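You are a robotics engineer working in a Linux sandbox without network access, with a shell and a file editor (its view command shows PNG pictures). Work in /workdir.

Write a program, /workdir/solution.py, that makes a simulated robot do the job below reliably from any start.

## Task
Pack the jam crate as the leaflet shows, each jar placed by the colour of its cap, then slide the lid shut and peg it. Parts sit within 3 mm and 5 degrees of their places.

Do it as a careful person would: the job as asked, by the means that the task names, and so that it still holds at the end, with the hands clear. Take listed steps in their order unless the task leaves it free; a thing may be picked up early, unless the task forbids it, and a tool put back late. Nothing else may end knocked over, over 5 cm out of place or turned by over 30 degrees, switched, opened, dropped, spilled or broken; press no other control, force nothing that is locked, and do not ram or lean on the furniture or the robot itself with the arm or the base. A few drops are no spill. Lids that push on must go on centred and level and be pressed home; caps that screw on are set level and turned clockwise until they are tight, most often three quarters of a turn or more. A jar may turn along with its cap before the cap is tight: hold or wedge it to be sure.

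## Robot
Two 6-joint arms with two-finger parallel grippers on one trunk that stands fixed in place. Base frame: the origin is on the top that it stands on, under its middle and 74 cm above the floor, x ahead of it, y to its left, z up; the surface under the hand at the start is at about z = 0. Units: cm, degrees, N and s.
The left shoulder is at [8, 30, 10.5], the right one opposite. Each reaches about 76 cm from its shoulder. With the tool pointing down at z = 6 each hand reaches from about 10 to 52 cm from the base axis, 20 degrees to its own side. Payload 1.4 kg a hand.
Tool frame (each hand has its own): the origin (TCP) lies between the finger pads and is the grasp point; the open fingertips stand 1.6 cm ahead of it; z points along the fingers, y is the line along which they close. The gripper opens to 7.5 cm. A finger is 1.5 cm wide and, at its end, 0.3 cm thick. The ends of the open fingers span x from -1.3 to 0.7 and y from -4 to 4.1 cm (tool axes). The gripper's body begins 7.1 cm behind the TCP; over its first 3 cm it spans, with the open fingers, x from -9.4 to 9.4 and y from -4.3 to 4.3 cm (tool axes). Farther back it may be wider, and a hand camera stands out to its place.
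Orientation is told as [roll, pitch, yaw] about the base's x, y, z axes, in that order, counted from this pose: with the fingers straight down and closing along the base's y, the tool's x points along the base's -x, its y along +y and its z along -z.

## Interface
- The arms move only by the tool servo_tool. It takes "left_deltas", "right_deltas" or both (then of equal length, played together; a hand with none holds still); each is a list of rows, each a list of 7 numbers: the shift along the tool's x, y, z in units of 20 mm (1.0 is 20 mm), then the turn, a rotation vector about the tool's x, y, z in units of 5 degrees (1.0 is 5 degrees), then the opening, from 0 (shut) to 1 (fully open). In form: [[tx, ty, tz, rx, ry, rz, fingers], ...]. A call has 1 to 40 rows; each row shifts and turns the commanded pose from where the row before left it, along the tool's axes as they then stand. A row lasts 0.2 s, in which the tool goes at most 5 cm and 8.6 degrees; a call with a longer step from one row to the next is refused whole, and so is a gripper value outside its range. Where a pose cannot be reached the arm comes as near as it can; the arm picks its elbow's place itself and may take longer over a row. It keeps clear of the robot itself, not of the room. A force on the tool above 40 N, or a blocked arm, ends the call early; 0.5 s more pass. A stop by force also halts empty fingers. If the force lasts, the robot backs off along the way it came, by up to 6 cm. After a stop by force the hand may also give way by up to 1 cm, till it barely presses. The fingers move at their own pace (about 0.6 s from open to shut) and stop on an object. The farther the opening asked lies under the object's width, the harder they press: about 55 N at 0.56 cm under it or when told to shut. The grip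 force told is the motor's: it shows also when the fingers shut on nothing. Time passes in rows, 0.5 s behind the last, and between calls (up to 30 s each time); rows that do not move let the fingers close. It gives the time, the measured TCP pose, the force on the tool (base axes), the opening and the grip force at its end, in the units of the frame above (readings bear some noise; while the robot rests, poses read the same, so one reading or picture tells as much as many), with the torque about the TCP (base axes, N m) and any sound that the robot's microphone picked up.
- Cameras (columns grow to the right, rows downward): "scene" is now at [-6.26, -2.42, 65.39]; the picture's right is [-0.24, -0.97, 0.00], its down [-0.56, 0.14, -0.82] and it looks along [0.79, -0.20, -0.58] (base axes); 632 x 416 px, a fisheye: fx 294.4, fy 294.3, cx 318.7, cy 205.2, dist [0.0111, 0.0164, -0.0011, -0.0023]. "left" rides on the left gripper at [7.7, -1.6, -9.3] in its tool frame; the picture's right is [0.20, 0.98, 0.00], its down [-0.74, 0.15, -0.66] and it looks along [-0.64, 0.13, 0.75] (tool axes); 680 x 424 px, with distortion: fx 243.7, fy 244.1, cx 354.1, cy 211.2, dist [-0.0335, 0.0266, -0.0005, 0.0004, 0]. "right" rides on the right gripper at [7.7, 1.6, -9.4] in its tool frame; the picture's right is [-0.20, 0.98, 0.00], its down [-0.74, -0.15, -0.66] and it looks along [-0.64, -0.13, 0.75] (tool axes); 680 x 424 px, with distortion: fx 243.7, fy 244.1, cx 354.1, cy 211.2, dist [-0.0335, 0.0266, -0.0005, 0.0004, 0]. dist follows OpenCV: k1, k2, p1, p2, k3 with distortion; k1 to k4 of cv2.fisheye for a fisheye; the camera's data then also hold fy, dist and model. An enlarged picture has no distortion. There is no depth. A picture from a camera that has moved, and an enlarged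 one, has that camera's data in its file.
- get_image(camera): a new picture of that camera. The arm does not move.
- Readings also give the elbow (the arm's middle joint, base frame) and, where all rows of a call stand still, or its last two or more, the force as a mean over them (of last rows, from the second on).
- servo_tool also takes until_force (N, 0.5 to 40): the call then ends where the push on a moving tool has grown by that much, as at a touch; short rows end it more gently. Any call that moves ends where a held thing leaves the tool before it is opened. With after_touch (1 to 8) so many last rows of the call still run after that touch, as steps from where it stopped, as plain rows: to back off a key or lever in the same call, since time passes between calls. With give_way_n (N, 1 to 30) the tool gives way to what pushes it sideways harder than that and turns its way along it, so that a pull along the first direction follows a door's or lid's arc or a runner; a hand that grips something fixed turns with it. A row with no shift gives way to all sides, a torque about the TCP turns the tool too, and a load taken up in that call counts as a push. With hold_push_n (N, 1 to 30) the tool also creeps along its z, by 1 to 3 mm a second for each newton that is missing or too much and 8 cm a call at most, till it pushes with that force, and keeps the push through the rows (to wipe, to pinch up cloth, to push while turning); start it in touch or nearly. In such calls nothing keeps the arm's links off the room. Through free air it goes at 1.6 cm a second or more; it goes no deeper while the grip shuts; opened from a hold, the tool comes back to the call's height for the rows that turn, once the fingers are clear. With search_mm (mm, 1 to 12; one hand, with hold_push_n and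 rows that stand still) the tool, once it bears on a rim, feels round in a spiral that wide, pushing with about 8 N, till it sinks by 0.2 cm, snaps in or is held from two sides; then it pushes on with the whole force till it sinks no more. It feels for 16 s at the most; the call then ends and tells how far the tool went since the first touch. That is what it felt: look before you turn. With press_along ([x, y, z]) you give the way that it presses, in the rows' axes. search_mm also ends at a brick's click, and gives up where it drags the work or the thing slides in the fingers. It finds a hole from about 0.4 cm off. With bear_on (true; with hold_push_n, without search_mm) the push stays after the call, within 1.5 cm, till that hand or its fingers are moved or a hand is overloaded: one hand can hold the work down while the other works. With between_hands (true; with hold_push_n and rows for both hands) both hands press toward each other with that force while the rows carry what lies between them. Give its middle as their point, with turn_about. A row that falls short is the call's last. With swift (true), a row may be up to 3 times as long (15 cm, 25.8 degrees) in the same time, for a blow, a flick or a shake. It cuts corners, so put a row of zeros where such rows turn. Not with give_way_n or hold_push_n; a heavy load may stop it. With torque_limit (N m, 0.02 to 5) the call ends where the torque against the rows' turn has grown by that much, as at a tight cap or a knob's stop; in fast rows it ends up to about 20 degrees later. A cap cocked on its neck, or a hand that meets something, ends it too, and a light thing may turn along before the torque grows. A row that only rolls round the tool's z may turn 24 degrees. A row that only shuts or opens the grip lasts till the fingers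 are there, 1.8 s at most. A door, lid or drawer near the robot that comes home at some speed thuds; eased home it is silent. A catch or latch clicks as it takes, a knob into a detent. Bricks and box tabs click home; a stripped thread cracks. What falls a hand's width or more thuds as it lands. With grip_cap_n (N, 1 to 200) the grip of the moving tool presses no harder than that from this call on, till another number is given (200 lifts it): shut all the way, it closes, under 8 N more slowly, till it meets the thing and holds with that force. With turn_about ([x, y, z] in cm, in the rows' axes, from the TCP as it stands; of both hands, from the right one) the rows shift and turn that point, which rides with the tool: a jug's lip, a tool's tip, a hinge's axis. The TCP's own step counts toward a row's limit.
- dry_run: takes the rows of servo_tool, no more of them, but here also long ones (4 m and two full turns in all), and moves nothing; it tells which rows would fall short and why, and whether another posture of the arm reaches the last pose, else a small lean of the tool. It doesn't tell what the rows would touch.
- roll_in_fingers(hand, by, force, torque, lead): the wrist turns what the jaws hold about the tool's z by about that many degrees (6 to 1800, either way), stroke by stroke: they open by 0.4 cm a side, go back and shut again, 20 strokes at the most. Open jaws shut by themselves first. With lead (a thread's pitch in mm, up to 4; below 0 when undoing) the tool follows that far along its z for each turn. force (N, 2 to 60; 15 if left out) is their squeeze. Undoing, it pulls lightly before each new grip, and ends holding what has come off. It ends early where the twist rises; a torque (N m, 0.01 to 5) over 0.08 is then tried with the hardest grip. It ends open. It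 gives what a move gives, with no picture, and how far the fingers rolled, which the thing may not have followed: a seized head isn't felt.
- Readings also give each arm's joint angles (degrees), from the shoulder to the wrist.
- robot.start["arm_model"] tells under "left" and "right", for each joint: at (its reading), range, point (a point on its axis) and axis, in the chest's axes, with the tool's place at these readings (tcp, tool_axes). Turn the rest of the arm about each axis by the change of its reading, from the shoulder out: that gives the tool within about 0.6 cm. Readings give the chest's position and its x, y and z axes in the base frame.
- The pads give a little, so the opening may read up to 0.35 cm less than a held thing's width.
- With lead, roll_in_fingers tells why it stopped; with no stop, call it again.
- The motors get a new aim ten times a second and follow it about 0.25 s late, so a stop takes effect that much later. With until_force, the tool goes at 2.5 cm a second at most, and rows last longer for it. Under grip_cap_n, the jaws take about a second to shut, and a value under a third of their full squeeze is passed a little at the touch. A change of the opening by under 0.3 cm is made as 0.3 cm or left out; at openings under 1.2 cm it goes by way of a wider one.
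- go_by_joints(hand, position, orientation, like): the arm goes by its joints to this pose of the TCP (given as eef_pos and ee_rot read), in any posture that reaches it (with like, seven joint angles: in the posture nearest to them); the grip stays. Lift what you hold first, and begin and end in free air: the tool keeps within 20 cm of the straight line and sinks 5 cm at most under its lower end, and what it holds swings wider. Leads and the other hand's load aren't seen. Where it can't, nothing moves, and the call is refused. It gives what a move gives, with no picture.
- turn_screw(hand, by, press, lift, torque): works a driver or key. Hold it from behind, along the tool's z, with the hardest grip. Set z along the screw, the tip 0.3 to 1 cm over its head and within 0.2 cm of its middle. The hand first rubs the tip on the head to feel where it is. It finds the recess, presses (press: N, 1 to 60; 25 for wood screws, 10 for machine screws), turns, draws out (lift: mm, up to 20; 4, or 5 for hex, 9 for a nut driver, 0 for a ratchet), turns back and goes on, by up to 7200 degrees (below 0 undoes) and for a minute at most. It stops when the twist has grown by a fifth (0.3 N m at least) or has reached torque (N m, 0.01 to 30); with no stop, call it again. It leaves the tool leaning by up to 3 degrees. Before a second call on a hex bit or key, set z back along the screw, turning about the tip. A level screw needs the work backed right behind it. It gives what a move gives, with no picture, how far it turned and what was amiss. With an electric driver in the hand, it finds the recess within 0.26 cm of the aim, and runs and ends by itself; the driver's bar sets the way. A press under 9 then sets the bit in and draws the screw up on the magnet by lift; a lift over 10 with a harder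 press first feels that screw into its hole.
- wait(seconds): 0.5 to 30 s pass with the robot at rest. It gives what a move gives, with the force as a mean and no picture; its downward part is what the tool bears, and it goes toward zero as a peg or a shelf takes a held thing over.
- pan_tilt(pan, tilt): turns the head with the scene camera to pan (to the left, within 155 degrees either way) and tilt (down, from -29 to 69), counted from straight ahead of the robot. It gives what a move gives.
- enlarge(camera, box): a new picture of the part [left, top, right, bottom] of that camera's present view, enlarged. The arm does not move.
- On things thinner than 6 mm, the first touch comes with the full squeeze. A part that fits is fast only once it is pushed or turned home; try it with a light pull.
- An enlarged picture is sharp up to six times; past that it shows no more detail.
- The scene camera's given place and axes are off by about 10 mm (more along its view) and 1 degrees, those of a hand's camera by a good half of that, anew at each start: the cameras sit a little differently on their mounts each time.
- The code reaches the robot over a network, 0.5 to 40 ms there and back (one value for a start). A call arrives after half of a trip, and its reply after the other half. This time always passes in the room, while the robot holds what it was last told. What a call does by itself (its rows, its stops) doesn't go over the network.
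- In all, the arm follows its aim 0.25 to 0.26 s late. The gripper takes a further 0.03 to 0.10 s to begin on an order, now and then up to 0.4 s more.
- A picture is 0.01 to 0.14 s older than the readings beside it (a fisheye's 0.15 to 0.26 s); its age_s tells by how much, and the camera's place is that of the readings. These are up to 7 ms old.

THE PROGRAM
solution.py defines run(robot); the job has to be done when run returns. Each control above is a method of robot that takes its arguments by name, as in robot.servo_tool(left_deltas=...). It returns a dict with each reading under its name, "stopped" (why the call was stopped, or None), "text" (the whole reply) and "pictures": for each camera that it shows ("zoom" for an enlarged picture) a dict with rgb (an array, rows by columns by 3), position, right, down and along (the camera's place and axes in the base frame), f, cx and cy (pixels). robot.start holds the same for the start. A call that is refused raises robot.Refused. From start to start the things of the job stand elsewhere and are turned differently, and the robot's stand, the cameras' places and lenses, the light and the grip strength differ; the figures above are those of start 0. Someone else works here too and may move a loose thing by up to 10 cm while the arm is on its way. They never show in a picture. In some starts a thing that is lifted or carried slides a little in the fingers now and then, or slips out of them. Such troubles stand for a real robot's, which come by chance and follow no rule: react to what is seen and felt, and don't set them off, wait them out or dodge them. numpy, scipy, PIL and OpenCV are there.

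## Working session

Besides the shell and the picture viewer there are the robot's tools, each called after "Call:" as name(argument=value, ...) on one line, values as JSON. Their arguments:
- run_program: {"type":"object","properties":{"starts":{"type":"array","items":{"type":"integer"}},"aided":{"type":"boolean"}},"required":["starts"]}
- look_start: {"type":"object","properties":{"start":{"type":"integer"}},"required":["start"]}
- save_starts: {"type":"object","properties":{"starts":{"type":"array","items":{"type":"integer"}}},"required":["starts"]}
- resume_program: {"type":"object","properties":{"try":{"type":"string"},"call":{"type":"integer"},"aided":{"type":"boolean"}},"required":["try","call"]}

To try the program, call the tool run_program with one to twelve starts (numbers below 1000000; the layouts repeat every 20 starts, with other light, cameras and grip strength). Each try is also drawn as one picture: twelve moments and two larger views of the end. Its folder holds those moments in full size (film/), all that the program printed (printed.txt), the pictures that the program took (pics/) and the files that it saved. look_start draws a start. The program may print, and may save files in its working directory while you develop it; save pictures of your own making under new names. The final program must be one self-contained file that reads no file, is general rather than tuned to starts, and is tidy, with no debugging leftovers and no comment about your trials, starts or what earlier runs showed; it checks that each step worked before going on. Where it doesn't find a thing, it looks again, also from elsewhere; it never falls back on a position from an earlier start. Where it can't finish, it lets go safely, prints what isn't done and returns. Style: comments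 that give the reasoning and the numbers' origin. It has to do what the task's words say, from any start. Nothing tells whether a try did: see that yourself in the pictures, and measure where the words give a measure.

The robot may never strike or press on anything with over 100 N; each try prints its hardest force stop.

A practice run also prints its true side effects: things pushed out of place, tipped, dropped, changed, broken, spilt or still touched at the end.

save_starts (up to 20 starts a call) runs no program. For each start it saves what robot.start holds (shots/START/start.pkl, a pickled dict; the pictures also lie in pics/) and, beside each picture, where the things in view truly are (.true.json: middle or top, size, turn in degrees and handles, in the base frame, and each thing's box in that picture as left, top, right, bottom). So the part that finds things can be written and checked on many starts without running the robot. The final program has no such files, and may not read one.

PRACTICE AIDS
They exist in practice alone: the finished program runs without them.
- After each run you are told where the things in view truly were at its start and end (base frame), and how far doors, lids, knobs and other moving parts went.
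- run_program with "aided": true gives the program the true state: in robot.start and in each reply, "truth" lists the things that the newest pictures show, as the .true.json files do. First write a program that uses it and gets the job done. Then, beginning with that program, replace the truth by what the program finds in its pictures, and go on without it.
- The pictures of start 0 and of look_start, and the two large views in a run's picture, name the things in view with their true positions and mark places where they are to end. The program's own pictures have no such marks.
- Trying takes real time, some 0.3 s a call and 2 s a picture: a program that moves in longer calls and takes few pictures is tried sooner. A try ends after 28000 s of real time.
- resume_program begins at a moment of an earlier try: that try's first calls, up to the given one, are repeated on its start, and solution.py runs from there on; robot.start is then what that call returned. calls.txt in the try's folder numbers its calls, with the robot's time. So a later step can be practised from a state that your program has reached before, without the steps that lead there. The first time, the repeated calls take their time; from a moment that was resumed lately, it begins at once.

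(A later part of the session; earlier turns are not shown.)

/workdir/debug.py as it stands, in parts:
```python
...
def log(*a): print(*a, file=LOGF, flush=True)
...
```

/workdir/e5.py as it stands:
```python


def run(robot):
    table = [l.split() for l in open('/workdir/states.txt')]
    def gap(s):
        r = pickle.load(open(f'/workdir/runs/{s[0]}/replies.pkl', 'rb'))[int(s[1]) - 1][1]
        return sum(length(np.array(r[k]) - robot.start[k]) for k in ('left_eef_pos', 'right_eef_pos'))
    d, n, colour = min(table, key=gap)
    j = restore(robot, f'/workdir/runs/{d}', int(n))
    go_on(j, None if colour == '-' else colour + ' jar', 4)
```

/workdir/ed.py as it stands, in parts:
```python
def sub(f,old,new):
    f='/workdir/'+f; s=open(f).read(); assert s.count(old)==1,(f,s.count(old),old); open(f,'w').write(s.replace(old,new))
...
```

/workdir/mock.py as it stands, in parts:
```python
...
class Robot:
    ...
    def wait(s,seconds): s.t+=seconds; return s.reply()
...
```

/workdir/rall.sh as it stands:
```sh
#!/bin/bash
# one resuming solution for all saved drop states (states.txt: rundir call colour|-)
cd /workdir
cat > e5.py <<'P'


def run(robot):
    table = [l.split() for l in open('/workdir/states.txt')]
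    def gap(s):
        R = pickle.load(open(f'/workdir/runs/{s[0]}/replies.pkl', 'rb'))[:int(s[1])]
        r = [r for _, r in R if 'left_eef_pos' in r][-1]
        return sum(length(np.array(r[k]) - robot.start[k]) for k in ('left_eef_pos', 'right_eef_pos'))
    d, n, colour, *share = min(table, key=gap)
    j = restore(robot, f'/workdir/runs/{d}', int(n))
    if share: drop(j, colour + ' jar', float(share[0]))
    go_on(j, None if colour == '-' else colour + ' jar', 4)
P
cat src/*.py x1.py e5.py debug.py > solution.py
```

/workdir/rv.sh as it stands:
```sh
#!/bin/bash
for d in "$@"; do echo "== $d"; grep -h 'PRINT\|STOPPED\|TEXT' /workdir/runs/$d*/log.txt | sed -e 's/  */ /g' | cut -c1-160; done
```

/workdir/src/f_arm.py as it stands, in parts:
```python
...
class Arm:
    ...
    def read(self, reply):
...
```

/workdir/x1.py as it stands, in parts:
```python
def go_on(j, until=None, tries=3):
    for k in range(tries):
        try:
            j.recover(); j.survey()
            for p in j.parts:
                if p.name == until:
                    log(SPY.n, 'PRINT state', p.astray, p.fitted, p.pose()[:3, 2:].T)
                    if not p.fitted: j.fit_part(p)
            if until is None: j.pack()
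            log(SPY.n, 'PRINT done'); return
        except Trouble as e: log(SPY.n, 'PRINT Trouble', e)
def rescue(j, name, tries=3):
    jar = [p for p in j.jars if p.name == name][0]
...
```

```bash
cd /workdir && python3 - <<'E'
s=open('/workdir/rall.sh').read()
s=s.replace("    def gap(s):","    now = robot.wait(seconds=0.5)\n    def gap(s):").replace("robot.start[k]","now[k]")
open('/workdir/rall.sh','w').write(s)
E
cat >> states.txt <<'E'
037_start100 196 purple 0.55
037_start101 229 yellow 0.75
037_start104 279 green 0.35
037_start105 320 blue 0.65
037_start106 161 red 0.45
037_start107 359 orange 0.6
037_start108 200 purple 0.75
037_start109 302 blue 0.3
E
./rall.sh
```

```text
(no output)
```

Call:
resume_program(try="037_start100", call=196, aided=true)

```text
start 100: the program ran to its end; ended at 497 s after 107 calls; force stops 0; side effects: none; picture: runs/043_start100/film.png
truly, at the start (base frame, cm): jam crate middle [37.3, 1.9, 4.5], turned -94.0 degrees; long divider middle [44.0, -25.0, 3.0], turned -90.0 degrees; short divider middle [38.5, -18.2, 3.0], turned -90.0 degrees; short divider middle [38.5, -31.8, 3.0], turned -90.0 degrees; strawberry jam jar middle [31.2, 21.9, 3.8], turned -123.0 degrees; quince jam jar middle [39.7, 31.0, 3.8], turned -109.0 degrees; plum jam jar middle [22.4, 21.7, 3.8], turned -95.0 degrees; gooseberry jam jar middle [40.0, 22.2, 3.8], turned -81.0 degrees; apricot jam jar middle [22.1, 30.5, 3.8], turned -67.0 degrees; blueberry jam jar middle [30.9, 30.7, 3.8], turned -53.0 degrees; sliding lid middle [28.0, -22.8, 3.0], turned -90.0 degrees; lid peg middle [27.5, -35.8, 2.3], turned -90.0 degrees; green tray middle [33.5, -25.0, 1.1], turned -90.0 degrees; green tray middle [31.1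, 26.3, 0.8], turned -88.0 degrees; yellow t-shirt middle [43.7, 53.6, 3.4], its own corners (two of the hem, then the upper outer ends) [[43.7, 46.7, 0.2], [43.7, 52.4, 0.1], [53.0, 56.5, 0.1], [35.5, 47.7, 0.5]], the middle of its top edge [44.2, 62.7, 0.2], 21% lying open; jam crate leaflet middle [59.2, 8.4, 13.3], turned -88.0 degrees
truly, at the end (base frame, cm): jam crate middle [24.1, 3.1, 4.5], turned -90.0 degrees; long divider middle [24.1, 3.0, 3.2], turned -90.0 degrees; short divider middle [24.1, 6.1, 3.2], turned 178.0 degrees; short divider middle [24.1, 0.0, 3.2], turned 169.0 degrees; strawberry jam jar middle [27.1, 9.4, 4.0], turned 62.0 degrees; quince jam jar middle [39.7, 31.0, 3.8], turned -109.0 degrees; plum jam jar middle [27.1, 3.1, 7.1], turned 110.0 degrees; gooseberry jam jar middle [40.0, 22.2, 3.8], turned -81.0 degrees; apricot jam jar middle [22.1, 30.5, 3.8], turned -67.0 degrees; blueberry jam jar middle [30.9, 30.7, 3.8], turned -53.0 degrees; sliding lid middle [28.0, -22.8, 3.0], turned -90.0 degrees; lid peg middle [27.5, -35.8, 2.3], turned -90.0 degrees; green tray middle [33.5, -25.0, 1.1], turned -90.0 degrees; green tray middle [31.1, 26.3, 0.8], turned -88.0 degrees; jam crate leaflet middle [59.2, 8.4, 13.3], turned -88.0 degrees
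```

Call:
resume_program(try="037_start101", call=229, aided=true)

```text
start 101: the program crashed; ended at 422 s after 32 calls; force stops 0; side effects: none; picture: runs/044_start101/film.png
truly, at the start (base frame, cm): jam crate middle [33.5, 5.1, 4.5], turned -164.0 degrees; long divider middle [44.0, -25.0, 3.0], turned -90.0 degrees; short divider middle [38.5, -18.2, 3.0], turned -90.0 degrees; short divider middle [38.5, -31.8, 3.0], turned -90.0 degrees; strawberry jam jar middle [33.0, 21.6, 3.8], turned -125.0 degrees; quince jam jar middle [41.8, 30.4, 3.8], turned -111.0 degrees; plum jam jar middle [24.2, 21.6, 3.8], turned -97.0 degrees; gooseberry jam jar middle [41.8, 21.6, 3.8], turned -83.0 degrees; apricot jam jar middle [24.2, 30.4, 3.8], turned -69.0 degrees; blueberry jam jar middle [33.0, 30.4, 3.8], turned -55.0 degrees; sliding lid middle [28.0, -22.8, 3.0], turned -90.0 degrees; lid peg middle [27.5, -35.8, 2.3], turned -90.0 degrees; green tray middle [33.0, 26.0, 0.8], turned -90.0 degrees; green tray middle [33.5, -25.0, 1.1], turned -90.0 degrees; yellow t-shirt middle [43.7, 53.6, 3.4], its own corners (two of the hem, then the upper outer ends) [[43.7, 46.7, 0.2], [43.7, 52.4, 0.1], [53.0, 56.5, 0.1], [35.5, 47.7, 0.5]], the middle of its top edge [44.2, 62.7, 0.2], 21% lying open; jam crate leaflet middle [59.8, 8.6, 13.3], turned -89.0 degrees
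truly, at the end (base frame, cm): jam crate middle [22.2, 2.8, 4.5], turned -91.0 degrees; long divider middle [22.2, 2.8, 3.2], turned -91.0 degrees; short divider middle [22.2, 5.9, 3.2], turned 179.0 degrees; short divider middle [22.1, -0.2, 3.2], turned -1.0 degrees; strawberry jam jar middle [25.4, 8.8, 4.0], turned 99.0 degrees; quince jam jar middle [33.7, 6.8, 2.7], turned -91.0 degrees; plum jam jar middle [25.2, -3.1, 4.0], turned -98.0 degrees; gooseberry jam jar middle [41.8, 21.6, 3.8], turned -83.0 degrees; apricot jam jar middle [24.2, 30.4, 3.8], turned -69.0 degrees; blueberry jam jar middle [33.0, 30.4, 3.8], turned -55.0 degrees; sliding lid middle [28.0, -22.8, 3.0], turned -90.0 degrees; lid peg middle [27.5, -35.8, 2.3], turned -90.0 degrees; green tray middle [33.5, -25.0, 1.1], turned -90.0 degrees; green tray middle [33.0, 26.0, 0.8], turned -90.0 degrees; jam crate leaflet middle [59.8, 8.6, 13.3], turned -89.0 degrees
Traceback (most recent call last):
  File "solution.py", line 2104, in run
    try: _run(SPY)
         ~~~~^^^^^
  File "solution.py", line 1984, in run
    go_on(j, None if colour == '-' else colour + ' jar', 4)
    ~~~~~^^^^^^^^^^^^^^^^^^^^^^^^^^^^^^^^^^^^^^^^^^^^^^^^^^
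  File "solution.py", line 1948, in go_on
    if not p.fitted: j.fit_part(p)
                     ~~~~~~~~~~^^^
  File "solution.py", line 2068, in g
    r = f(self, *a, **k)
  File "solution.py", line 1832, in fit_part
    self.stand_up(part)
    ~~~~~~~~~~~~~^^^^^^
  File "solution.py", line 2068, in g
    r = f(self, *a, **k)
  File "solution.py", line 1596, in stand_up
    self.grasp(jar)
    ~~~~~~~~~~^^^^^
  File "solution.py", line 2068, in g
    r = f(self, *a, **k)
  File "solution.py", line 1496, in grasp
    self.choose_stray_grip(part)
    ~~~~~~~~~~~~~~~~~~~~~~^^^^^^
  File "solution.py", line 2113, in _k
    _cg(self, jar); T = jar.pose(); W = T @ jar.grip
    ~~~^^^^^^^^^^^
  File "solution.py", line 1570, in choose_stray_grip
    grips += [(abs(lean) - 100 * min(gap, 0.4) - 10 * spare, spin, spare, grip)] * (gap > -0.1)
             ~~~~~~~~~~~~~~~~~~~~~~~~~~~~~~~~~~~~~~~~~~~~~~~~~~~~~~~~~~~~~~~~~~~~^~~~~~~~~~~~~~
TypeError: can't multiply sequence by non-int of type 'numpy.bool'
```

Call:
resume_program(try="037_start104", call=279, aided=true)

```text
start 104: the program crashed; ended at 470 s after 31 calls; force stops 0; side effects: none; picture: runs/045_start104/film.png
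truly, at the start (base frame, cm): jam crate middle [32.8, 0.9, 4.5], turned 9.0 degrees; long divider middle [44.0, -25.0, 3.0], turned -90.0 degrees; short divider middle [38.5, -18.2, 3.0], turned -90.0 degrees; short divider middle [38.5, -31.8, 3.0], turned -90.0 degrees; strawberry jam jar middle [33.4, 21.8, 3.8], turned -127.0 degrees; quince jam jar middle [42.4, 30.3, 3.8], turned -113.0 degrees; plum jam jar middle [24.6, 22.0, 3.8], turned -99.0 degrees; gooseberry jam jar middle [42.2, 21.5, 3.8], turned -85.0 degrees; apricot jam jar middle [24.8, 30.8, 3.8], turned -71.0 degrees; blueberry jam jar middle [33.6, 30.6, 3.8], turned -57.0 degrees; sliding lid middle [28.0, -22.8, 3.0], turned -90.0 degrees; lid peg middle [27.5, -35.8, 2.3], turned -90.0 degrees; green tray middle [33.5, 26.2, 0.8], turned -92.0 degrees; green tray middle [33.5, -25.0, 1.1], turned -90.0 degrees; yellow t-shirt middle [43.7, 53.6, 3.4], its own corners (two of the hem, then the upper outer ends) [[43.7, 46.7, 0.2], [43.7, 52.4, 0.1], [53.0, 56.5, 0.1], [35.5, 47.7, 0.5]], the middle of its top edge [44.2, 62.7, 0.2], 21% lying open; jam crate leaflet middle [58.8, 5.5, 13.3], turned -91.0 degrees
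truly, at the end (base frame, cm): jam crate middle [23.8, 2.7, 4.5], turned -88.0 degrees; long divider middle [23.7, 2.7, 3.2], turned -88.0 degrees; short divider middle [23.6, 5.8, 3.2], turned -178.0 degrees; short divider middle [23.9, -0.5, 3.2], turned 4.0 degrees; strawberry jam jar middle [26.7, 8.9, 4.0], turned 79.0 degrees; quince jam jar middle [26.7, 2.8, 4.0], turned -112.0 degrees; plum jam jar middle [27.2, -3.2, 4.0], turned -97.0 degrees; gooseberry jam jar middle [43.9, 25.0, 3.1], turned 9.0 degrees; apricot jam jar middle [24.8, 30.8, 3.8], turned -71.0 degrees; blueberry jam jar middle [33.6, 30.6, 3.8], turned -57.0 degrees; sliding lid middle [28.0, -22.8, 3.0], turned -90.0 degrees; lid peg middle [27.5, -35.8, 2.3], turned -90.0 degrees; green tray middle [33.5, 26.1, 0.8], turned -92.0 degrees; green tray middle [33.5, -25.0, 1.1], turned -90.0 degrees; jam crate leaflet middle [58.8, 5.5, 13.3], turned -91.0 degrees; yellow t-shirt middle [43.7, 53.6, 3.4], its own corners (two of the hem, then the upper outer ends) [[43.7, 46.7, 0.2], [43.7, 52.4, 0.1], [53.0, 56.5, 0.1], [35.5, 47.7, 0.5]], the middle of its top edge [44.2, 62.7, 0.2], 21% lying open
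Traceback (most recent call last):
  File "solution.py", line 2104, in run
    try: _run(SPY)
         ~~~~^^^^^
  File "solution.py", line 1984, in run
    go_on(j, None if colour == '-' else colour + ' jar', 4)
    ~~~~~^^^^^^^^^^^^^^^^^^^^^^^^^^^^^^^^^^^^^^^^^^^^^^^^^^
  File "solution.py", line 1948, in go_on
    if not p.fitted: j.fit_part(p)
                     ~~~~~~~~~~^^^
  File "solution.py", line 2068, in g
    r = f(self, *a, **k)
  File "solution.py", line 1832, in fit_part
    self.stand_up(part)
    ~~~~~~~~~~~~~^^^^^^
  File "solution.py", line 2068, in g
    r = f(self, *a, **k)
  File "solution.py", line 1596, in stand_up
    self.grasp(jar)
    ~~~~~~~~~~^^^^^
  File "solution.py", line 2068, in g
    r = f(self, *a, **k)
  File "solution.py", line 1496, in grasp
    self.choose_stray_grip(part)
    ~~~~~~~~~~~~~~~~~~~~~~^^^^^^
  File "solution.py", line 2113, in _k
    _cg(self, jar); T = jar.pose(); W = T @ jar.grip
    ~~~^^^^^^^^^^^
  File "solution.py", line 1570, in choose_stray_grip
    grips += [(abs(lean) - 100 * min(gap, 0.4) - 10 * spare, spin, spare, grip)] * (gap > -0.1)
             ~~~~~~~~~~~~~~~~~~~~~~~~~~~~~~~~~~~~~~~~~~~~~~~~~~~~~~~~~~~~~~~~~~~~^~~~~~~~~~~~~~
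TypeError: can't multiply sequence by non-int of type 'numpy.bool'
```

Call:
resume_program(try="037_start105", call=320, aided=true)

```text
start 105: the program crashed; ended at 507 s after 30 calls; force stops 0; side effects: none; picture: runs/046_start105/film.png
truly, at the start (base frame, cm): jam crate middle [34.7, 3.5, 4.5], turned -95.0 degrees; long divider middle [44.0, -25.0, 3.0], turned -90.0 degrees; short divider middle [38.5, -18.2, 3.0], turned -90.0 degrees; short divider middle [38.5, -31.8, 3.0], turned -90.0 degrees; strawberry jam jar middle [34.7, 22.4, 3.8], turned -120.0 degrees; quince jam jar middle [42.8, 31.9, 3.8], turned -106.0 degrees; plum jam jar middle [25.9, 21.7, 3.8], turned -92.0 degrees; gooseberry jam jar middle [43.5, 23.1, 3.8], turned -78.0 degrees; apricot jam jar middle [25.2, 30.5, 3.8], turned -64.0 degrees; blueberry jam jar middle [34.0, 31.2, 3.8], turned -50.0 degrees; sliding lid middle [28.0, -22.8, 3.0], turned -90.0 degrees; lid peg middle [27.5, -35.8, 2.3], turned -90.0 degrees; green tray middle [34.4, 26.8, 0.8], turned -85.0 degrees; green tray middle [33.5, -25.0, 1.1], turned -90.0 degrees; yellow t-shirt middle [43.7, 53.6, 3.4], its own corners (two of the hem, then the upper outer ends) [[43.7, 46.7, 0.2], [43.7, 52.4, 0.1], [53.0, 56.5, 0.1], [35.5, 47.7, 0.5]], the middle of its top edge [44.2, 62.7, 0.2], 21% lying open; jam crate leaflet middle [60.0, 6.0, 13.3], turned -90.0 degrees
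truly, at the end (base frame, cm): jam crate middle [24.4, 2.3, 4.5], turned -89.0 degrees; long divider middle [24.4, 2.3, 3.2], turned -89.0 degrees; short divider middle [24.4, 5.4, 3.2], turned -179.0 degrees; short divider middle [24.5, -0.7, 3.2], turned -178.0 degrees; strawberry jam jar middle [27.4, 8.5, 4.0], turned 84.0 degrees; quince jam jar middle [27.5, 2.3, 4.0], turned -107.0 degrees; plum jam jar middle [27.4, -3.8, 4.0], turned -93.0 degrees; gooseberry jam jar middle [21.4, 8.4, 4.0], turned -4.0 degrees; apricot jam jar middle [25.2, 30.5, 3.8], turned -64.0 degrees; blueberry jam jar middle [34.8, 9.2, 2.7], turned -89.0 degrees; sliding lid middle [28.0, -22.8, 3.0], turned -90.0 degrees; lid peg middle [27.6, -35.8, 2.3], turned -90.0 degrees; green tray middle [33.6, -25.0, 1.1], turned -90.0 degrees; green tray middle [34.4, 26.8, 0.8], turned -85.0 degrees; jam crate leaflet middle [60.0, 6.0, 13.3], turned -90.0 degrees
Traceback (most recent call last):
  File "solution.py", line 2104, in run
    try: _run(SPY)
         ~~~~^^^^^
  File "solution.py", line 1984, in run
    go_on(j, None if colour == '-' else colour + ' jar', 4)
    ~~~~~^^^^^^^^^^^^^^^^^^^^^^^^^^^^^^^^^^^^^^^^^^^^^^^^^^
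  File "solution.py", line 1948, in go_on
    if not p.fitted: j.fit_part(p)
                     ~~~~~~~~~~^^^
  File "solution.py", line 2068, in g
    r = f(self, *a, **k)
  File "solution.py", line 1832, in fit_part
    self.stand_up(part)
    ~~~~~~~~~~~~~^^^^^^
  File "solution.py", line 2068, in g
    r = f(self, *a, **k)
  File "solution.py", line 1596, in stand_up
    self.grasp(jar)
    ~~~~~~~~~~^^^^^
  File "solution.py", line 2068, in g
    r = f(self, *a, **k)
  File "solution.py", line 1496, in grasp
    self.choose_stray_grip(part)
    ~~~~~~~~~~~~~~~~~~~~~~^^^^^^
  File "solution.py", line 2113, in _k
    _cg(self, jar); T = jar.pose(); W = T @ jar.grip
    ~~~^^^^^^^^^^^
  File "solution.py", line 1570, in choose_stray_grip
    grips += [(abs(lean) - 100 * min(gap, 0.4) - 10 * spare, spin, spare, grip)] * (gap > -0.1)
             ~~~~~~~~~~~~~~~~~~~~~~~~~~~~~~~~~~~~~~~~~~~~~~~~~~~~~~~~~~~~~~~~~~~~^~~~~~~~~~~~~~
TypeError: can't multiply sequence by non-int of type 'numpy.bool'
```

Call:
resume_program(try="026_start11", call=273, aided=true)

```text
start 11: the program crashed; ended at 563 s after 92 calls; force stops 0; side effects: none; picture: runs/047_start11/film.png
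truly, at the start (base frame, cm): jam crate middle [33.2, 3.3, 4.5], turned -86.0 degrees; long divider middle [43.5, -24.2, 3.0], turned -92.0 degrees; short divider middle [38.3, -17.2, 3.0], turned -92.0 degrees; short divider middle [37.8, -30.7, 3.0], turned -92.0 degrees; strawberry jam jar middle [34.2, 21.9, 3.8], turned -121.0 degrees; quince jam jar middle [42.4, 31.2, 3.8], turned -107.0 degrees; plum jam jar middle [25.4, 21.3, 3.8], turned -93.0 degrees; gooseberry jam jar middle [42.9, 22.4, 3.8], turned -79.0 degrees; apricot jam jar middle [24.8, 30.1, 3.8], turned -65.0 degrees; blueberry jam jar middle [33.6, 30.7, 3.8], turned -51.0 degrees; sliding lid middle [27.6, -21.3, 3.0], turned -92.0 degrees; lid peg middle [26.6, -34.3, 2.3], turned -92.0 degrees; green tray middle [33.9, 26.3, 0.8], turned -86.0 degrees; green tray middle [33.1, -23.7, 1.1], turned -92.0 degrees; yellow t-shirt middle [43.7, 53.6, 3.4], its own corners (two of the hem, then the upper outer ends) [[43.7, 46.7, 0.2], [43.7, 52.4, 0.1], [53.0, 56.5, 0.1], [35.5, 47.7, 0.5]], the middle of its top edge [44.2, 62.7, 0.2], 21% lying open; jam crate leaflet middle [59.6, 5.3, 13.3], turned -89.0 degrees
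truly, at the end (base frame, cm): jam crate middle [24.1, 3.7, 4.5], turned -89.0 degrees; long divider middle [24.1, 3.8, 3.2], turned -89.0 degrees; short divider middle [24.0, 6.8, 3.2], turned -179.0 degrees; short divider middle [24.1, 0.7, 3.2], turned -178.0 degrees; strawberry jam jar middle [27.1, 9.9, 4.0], turned 84.0 degrees; quince jam jar middle [27.1, 3.7, 4.0], turned -106.0 degrees; plum jam jar middle [27.1, -2.3, 4.0], turned -93.0 degrees; gooseberry jam jar middle [35.7, 3.1, 3.4], turned -41.0 degrees; apricot jam jar middle [24.8, 30.1, 3.8], turned -65.0 degrees; blueberry jam jar middle [33.6, 30.7, 3.8], turned -51.0 degrees; sliding lid middle [27.6, -21.3, 3.0], turned -92.0 degrees; lid peg middle [26.6, -34.3, 2.3], turned -92.0 degrees; green tray middle [33.0, -23.7, 1.1], turned -92.0 degrees; jam crate leaflet middle [59.6, 5.3, 13.3], turned -89.0 degrees; green tray middle [33.9, 26.3, 0.8], turned -86.0 degrees
Traceback (most recent call last):
  File "solution.py", line 2104, in run
    try: _run(SPY)
         ~~~~^^^^^
  File "solution.py", line 1984, in run
    go_on(j, None if colour == '-' else colour + ' jar', 4)
    ~~~~~^^^^^^^^^^^^^^^^^^^^^^^^^^^^^^^^^^^^^^^^^^^^^^^^^^
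  File "solution.py", line 1948, in go_on
    if not p.fitted: j.fit_part(p)
                     ~~~~~~~~~~^^^
  File "solution.py", line 2068, in g
    r = f(self, *a, **k)
  File "solution.py", line 1832, in fit_part
    self.stand_up(part)
    ~~~~~~~~~~~~~^^^^^^
  File "solution.py", line 2068, in g
    r = f(self, *a, **k)
  File "solution.py", line 1596, in stand_up
    self.grasp(jar)
    ~~~~~~~~~~^^^^^
  File "solution.py", line 2068, in g
    r = f(self, *a, **k)
  File "solution.py", line 1496, in grasp
    self.choose_stray_grip(part)
    ~~~~~~~~~~~~~~~~~~~~~~^^^^^^
  File "solution.py", line 2113, in _k
    _cg(self, jar); T = jar.pose(); W = T @ jar.grip
    ~~~^^^^^^^^^^^
  File "solution.py", line 1570, in choose_stray_grip
    grips += [(abs(lean) - 100 * min(gap, 0.4) - 10 * spare, spin, spare, grip)] * (gap > -0.1)
             ~~~~~~~~~~~~~~~~~~~~~~~~~~~~~~~~~~~~~~~~~~~~~~~~~~~~~~~~~~~~~~~~~~~~^~~~~~~~~~~~~~
TypeError: can't multiply sequence by non-int of type 'numpy.bool'
```

```bash
cd /workdir && ./rv.sh 043 044 045 046 047
```

```text
== 043
240 PRINT state True False [[ 0.03 0.3 0.95]
245 PRINT Trouble the purple jar is not where it should be
269 PRINT state True False [[-0.28 -0.76 -0.58]
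274 PRINT Trouble the purple jar is not where it should be
283 PRINT state True False [[-0.28 -0.76 -0.58]
288 PRINT Trouble the purple jar is not where it should be
297 PRINT state True False [[-0.28 -0.76 -0.58]
302 PRINT Trouble the purple jar is not where it should be
== 044
255 PRINT state True False [[ 1. -0.03 0.04]
== 045
280 TEXT ['heard: thud']
304 PRINT state True False [[-0.18 0.98 0.04]
== 046
344 PRINT state True False [[ 1. -0.01 0.02]
== 047
296 PRINT state True False [[ 0.04 -1. -0.03]
301 PRINT grip: jar [24.82 6.11 10.65] [ 0.04 -1. -0.03] lean 90 open 6.6 tool z [-0. 0.03 -1. ] clear 1.13
313 PRINT stand at [38. 7. 1.27] tilt 28 heading -90 in hand [-1.01 0.01 6.09] lean 89
335 PRINT Trouble the green jar is not where it should be
359 PRINT state True False [[ 0.01 0.01 1. ]
```

```bash
cd /workdir && python3 - <<'E'
from ed import sub
sub('src/i_steps.py',"""                    grips += [(abs(lean) - 100 * min(gap, 0.4) - 10 * spare, spin, spare, grip)] * (gap > -0.1)
""","""                    if gap > -0.1:
                        grips.append((abs(lean) - 100 * min(gap, 0.4) - 10 * spare, spin, spare, grip))
""")
sub('x1.py',"except Trouble as e: log(SPY.n, 'PRINT Trouble', e)\ndef rescue","except Exception as e: log(SPY.n, 'PRINT Trouble', repr(e)[:150])\ndef rescue")
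E
./lg.sh 047_start11 313 336 | grep -A1 ' go \|PRINT\|fit green' | grep -v 'seek\|--' | cut -c1-130; ./lg.sh 043_start100 200 221 | grep 'fit purple' | cut -c1-110;  ./lg.sh 043_start100 236 246 | grep -A1 'fit purple' | cut -c1-130; ls runs/043_start100/pics | grep png | sed -n '8,11p;42,46p' | tr '\n' ' '
```

```text
 313 fit green jar share 0.99 n 103 odd 3.5 shift [0.18 0. 0.08 0.03 -0.65 0.03]
   w [-0.68 0.18 0.19] in crate [-2.42 1.69 12.78] true [-2.17 1.74 12.6] tilt 89
313 PRINT stand at [38. 7. 1.27] tilt 28 heading -90 in hand [-1.01 0.01 6.09] lean 89
 313 t=461 > put_back green jar
 315 go left [38. 5.04 7.12] miss [-0.24 0.02 -0.02] [0.23 0.57 0.03] F [1.6 1.3 0.2] gap 4.9
 318 go left [37.65 5.28 9.23] miss [0.01 0.12 -0.45] [0.34 0.42 0.21] F [0.2 -1.3 -3.4] gap 6.6
 319 go left [37.67 5.4 16.] miss [0.03 0.02 -0.38] [0.33 0.61 -0.04] F [-0.7 -0.3 -3.1] gap 6.6
 319 t=476 > survey
 324 fit green jar share 0.36 n 157 odd 7.5 shift [0.57 -0.19 -0.06 0. 0.03 -0.03]
324 cap green jar 0.0
 326 fit green jar share 0.90 n 277 odd 3.7 shift [0.29 -0.22 -0.37 -0.09 -0.17 -0.02]
326 cap green jar 1.0
 326 fit green jar share 0.90 n 277 odd 3.7 shift [0.29 -0.22 -0.37 -0.09 -0.17 -0.02]
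   w [-0.8 -0.09 0.09] in crate [-5.63 14.8 3.45] true [-5.64 15. 3.4] tilt 0
 333 fit green jar share 0.93 n 102 odd 11.2 shift [0.02 -0.26 -0.33 -1.25 0.58 -0.08]
   w [-0.72 -0.1 -0.05] in crate [-5.65 14.89 3.31] true [-5.64 15. 3.4] tilt 0
 334 go left [38.2 9.37 9.96] miss [-0.04 -0.01 0.12] [-0.09 -0.31 -0.11] F [-0.5 0.3 1.2] gap 6.6
 335 fit green jar share 0.16 n 135 odd 2.4 shift [-0.16 -0.01 -0. -0.04 -0.1 0.03]
335 PRINT Trouble the green jar is not where it should be
 335 t=499 > recover
 336 go left [38.16 9.36 12.58] miss [0.01 0.11 -0.06] [0.17 0.28 0.11] F [-7.1 5.6 -4.3] gap 6.6
 205 fit purple jar share 0.30 n 162 odd 20.4 shift [0.86 -0.46 0.1 0.01 0.02 -0.01]
 207 fit purple jar share 0.95 n 137 odd 1.4 shift [-0.22 -0.05 0.05 0.2 -0.02 -0.01]
 208 fit purple jar share 0.95 n 171 odd 0.6 shift [0.08 -0.25 0.17 -0.02 -0. 0.03]
 209 fit purple jar share 0.96 n 210 odd 1.1 shift [-0.18 -0.11 0.24 -0.01 0.05 0.01]
 210 fit purple jar share 0.49 n 250 odd 5.3 shift [-2.34 -0.8 0.92 -4.49 5.25 0.]
 211 fit purple jar share 0.52 n 99 odd 6.2 shift [-0.18 0.85 -1.36 2.01 19.06 -0.01]
 212 fit purple jar share 0.53 n 283 odd 1.1 shift [-0.46 0.33 0.55 -5.17 5.21 0.]
 213 fit purple jar share 0.72 n 122 odd 20.3 shift [-2.45 -1.09 0.67 -8.97 33.86 -0.]
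 214 fit purple jar share 0.49 n 232 odd 7.4 shift [1.53 1.65 -1.44 4.5 14.27 -0.]
 215 fit purple jar share 0.56 n 229 odd 10.6 shift [-3.16 -1.1 0.93 -13.66 2.04 -0.01]
 216 fit purple jar share 0.54 n 121 odd 13.0 shift [1.11 -3.75 -0.27 0.65 15.68 -0.01]
 217 fit purple jar share 0.50 n 166 odd 2.2 shift [0.13 0.86 -1.26 6.77 -2.97 -0.]
 218 fit purple jar share 0.55 n 211 odd 14.8 shift [1.79 -0.1 4.24 4.07 -8.2 0.03]
 219 fit purple jar share 0.45 n 173 odd 3.6 shift [-0.9 -0.64 0.57 -5.02 13.46 -0.]
 245 fit purple jar share 0.57 n 80 odd 5.4 shift [0.53 1.4 -0.53 0. -0.21 -0.03]
245 PRINT Trouble the purple jar is not where it should be
243_zoom.png 244_zoom.png 245_zoom.png 247_zoom.png 285_zoom.png 286_zoom.png 287_zoom.png 288_zoom.png 289_zoom.png 
```

```bash
cd /workdir && ls && wc -l src/* && cat states.txt && cat rall.sh && cat x1.py && cat rv.sh && cat build.sh
```

```text
F.pkl
F2.pkl
__pycache__
bm.pkl
bm0.py
bm1.py
bmt.pkl
build.sh
col.py
debug.py
dev.py
dimfit.py
dims.py
dims2.py
dims3.py
e1.py
e2.py
e3.py
e4.py
e5.py
e6.py
ed.py
est.py
est1.py
ev.sh
exp_base.py
exp_base2.py
f1.py
f2.py
fits.pkl
g.pkl
g2.pkl
geo1.py
geo10.py
geo11.py
geo2.py
geo3.py
geo4.py
geo5.py
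geo6.py
geo7.py
geo8.py
geo9.py
hue.pkl
hue.py
hue2.py
ir.py
js2.py
jst.py
k1.py
kin.py
lg.sh
lj0.py
m.png
m0.png
m12.png
m16.png
m2.png
m4.png
m8.png
mock.py
mont.py
mv.py
old
ov_347.jpg
ov_348.jpg
ov_354.jpg
ov_355.jpg
ov_361.jpg
ov_362.jpg
ov_366.jpg
ov_371.jpg
ov_373.jpg
ov_387.jpg
ov_413.jpg
ovs.py
pg1.py
pg2.py
pics
pl.py
rall.sh
rck.py
replay.py
rp.py
rs.sh
runs
rv.sh
rx.sh
scen.py
scen.txt
sh.py
shots
sk.py
sol018.py
solution.py
src
src_019
src_022
src_024
src_025
src_026
src_036
src_037
start0
states.txt
t1.py
t2.py
t3.py
tl.py
tr.py
truth.txt
viz.py
x1.py
   59 src/a_geom.py
  274 src/b_vision.py
   70 src/c_kin.py
  142 src/d_shapes.py
  157 src/e_belief.py
  208 src/f_arm.py
   92 src/g_find.py
  424 src/h_job.py
  393 src/i_steps.py
  120 src/j_run.py
 1939 total
026_start0 510 orange
026_start1 519 orange
026_start4 183 red
026_start5 181 red
026_start6 168 red
026_start7 204 purple
026_start10 275 green
026_start11 273 green
026_start8 263 yellow
026_start2 411 -
037_start103 253 purple
037_start100 196 purple 0.55
037_start101 229 yellow 0.75
037_start104 279 green 0.35
037_start105 320 blue 0.65
037_start106 161 red 0.45
037_start107 359 orange 0.6
037_start108 200 purple 0.75
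037_start109 302 blue 0.3
#!/bin/bash
# one resuming solution for all saved drop states (states.txt: rundir call colour|-)
cd /workdir
cat > e5.py <<'P'


def run(robot):
    table = [l.split() for l in open('/workdir/states.txt')]
    now = robot.wait(seconds=0.5)
    def gap(s):
        R = pickle.load(open(f'/workdir/runs/{s[0]}/replies.pkl', 'rb'))[:int(s[1])]
        r = [r for _, r in R if 'left_eef_pos' in r][-1]
        return sum(length(np.array(r[k]) - now[k]) for k in ('left_eef_pos', 'right_eef_pos'))
    d, n, colour, *share = min(table, key=gap)
    j = restore(robot, f'/workdir/runs/{d}', int(n))
    if share: drop(j, colour + ' jar', float(share[0]))
    go_on(j, None if colour == '-' else colour + ' jar', 4)
P
cat src/*.py x1.py e5.py debug.py > solution.py


def go_on(j, until=None, tries=3):
    for k in range(tries):
        try:
            j.recover(); j.survey()
            for p in j.parts:
                if p.name == until:
                    log(SPY.n, 'PRINT state', p.astray, p.fitted, p.pose()[:3, 2:].T)
                    if not p.fitted: j.fit_part(p)
            if until is None: j.pack()
            log(SPY.n, 'PRINT done'); return
        except Exception as e: log(SPY.n, 'PRINT Trouble', repr(e)[:150])
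def rescue(j, name, tries=3):
    jar = [p for p in j.jars if p.name == name][0]
    for k in range(tries):
        try:
            j.recover(); j.survey()
            log(SPY.n, 'PRINT state', jar.astray, jar.fitted, jar.pose()[:3, 2:].T.ravel())
            if jar.astray: j.stand_up(jar)
            log(SPY.n, 'PRINT done', jar.astray, jar.pose()[:3, 2:].T.ravel()); return
        except Trouble as e: log(SPY.n, 'PRINT Trouble', e)
def drop(j, name, share):
    jar = [p for p in j.jars if p.name == name][0]; arm = jar.arm; real = arm.robot
    class Cut:
        def servo_tool(s, left_deltas):
            rows = left_deltas; k = max(0, int(share * len(rows)) - 1)
            r = real.servo_tool(left_deltas=rows[:k] + [x[:6] + [0.8] for x in rows[k:k + 3]])
            r['stopped'] = 'forced drop'; return r
    arm.robot = Cut()
    try: j.bring(jar)
    except Trouble: pass
    arm.robot = real; arm.pin_aim(); arm.set_gap(0)
#!/bin/bash
for d in "$@"; do echo "== $d"; grep -h 'PRINT\|STOPPED\|TEXT' /workdir/runs/$d*/log.txt | sed -e 's/  */ /g' | cut -c1-160; done
#!/bin/bash
cd /workdir; if [ "$1" = final ]; then cat src/*.py > solution.py; else cat src/*.py debug.py > solution.py; fi
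```

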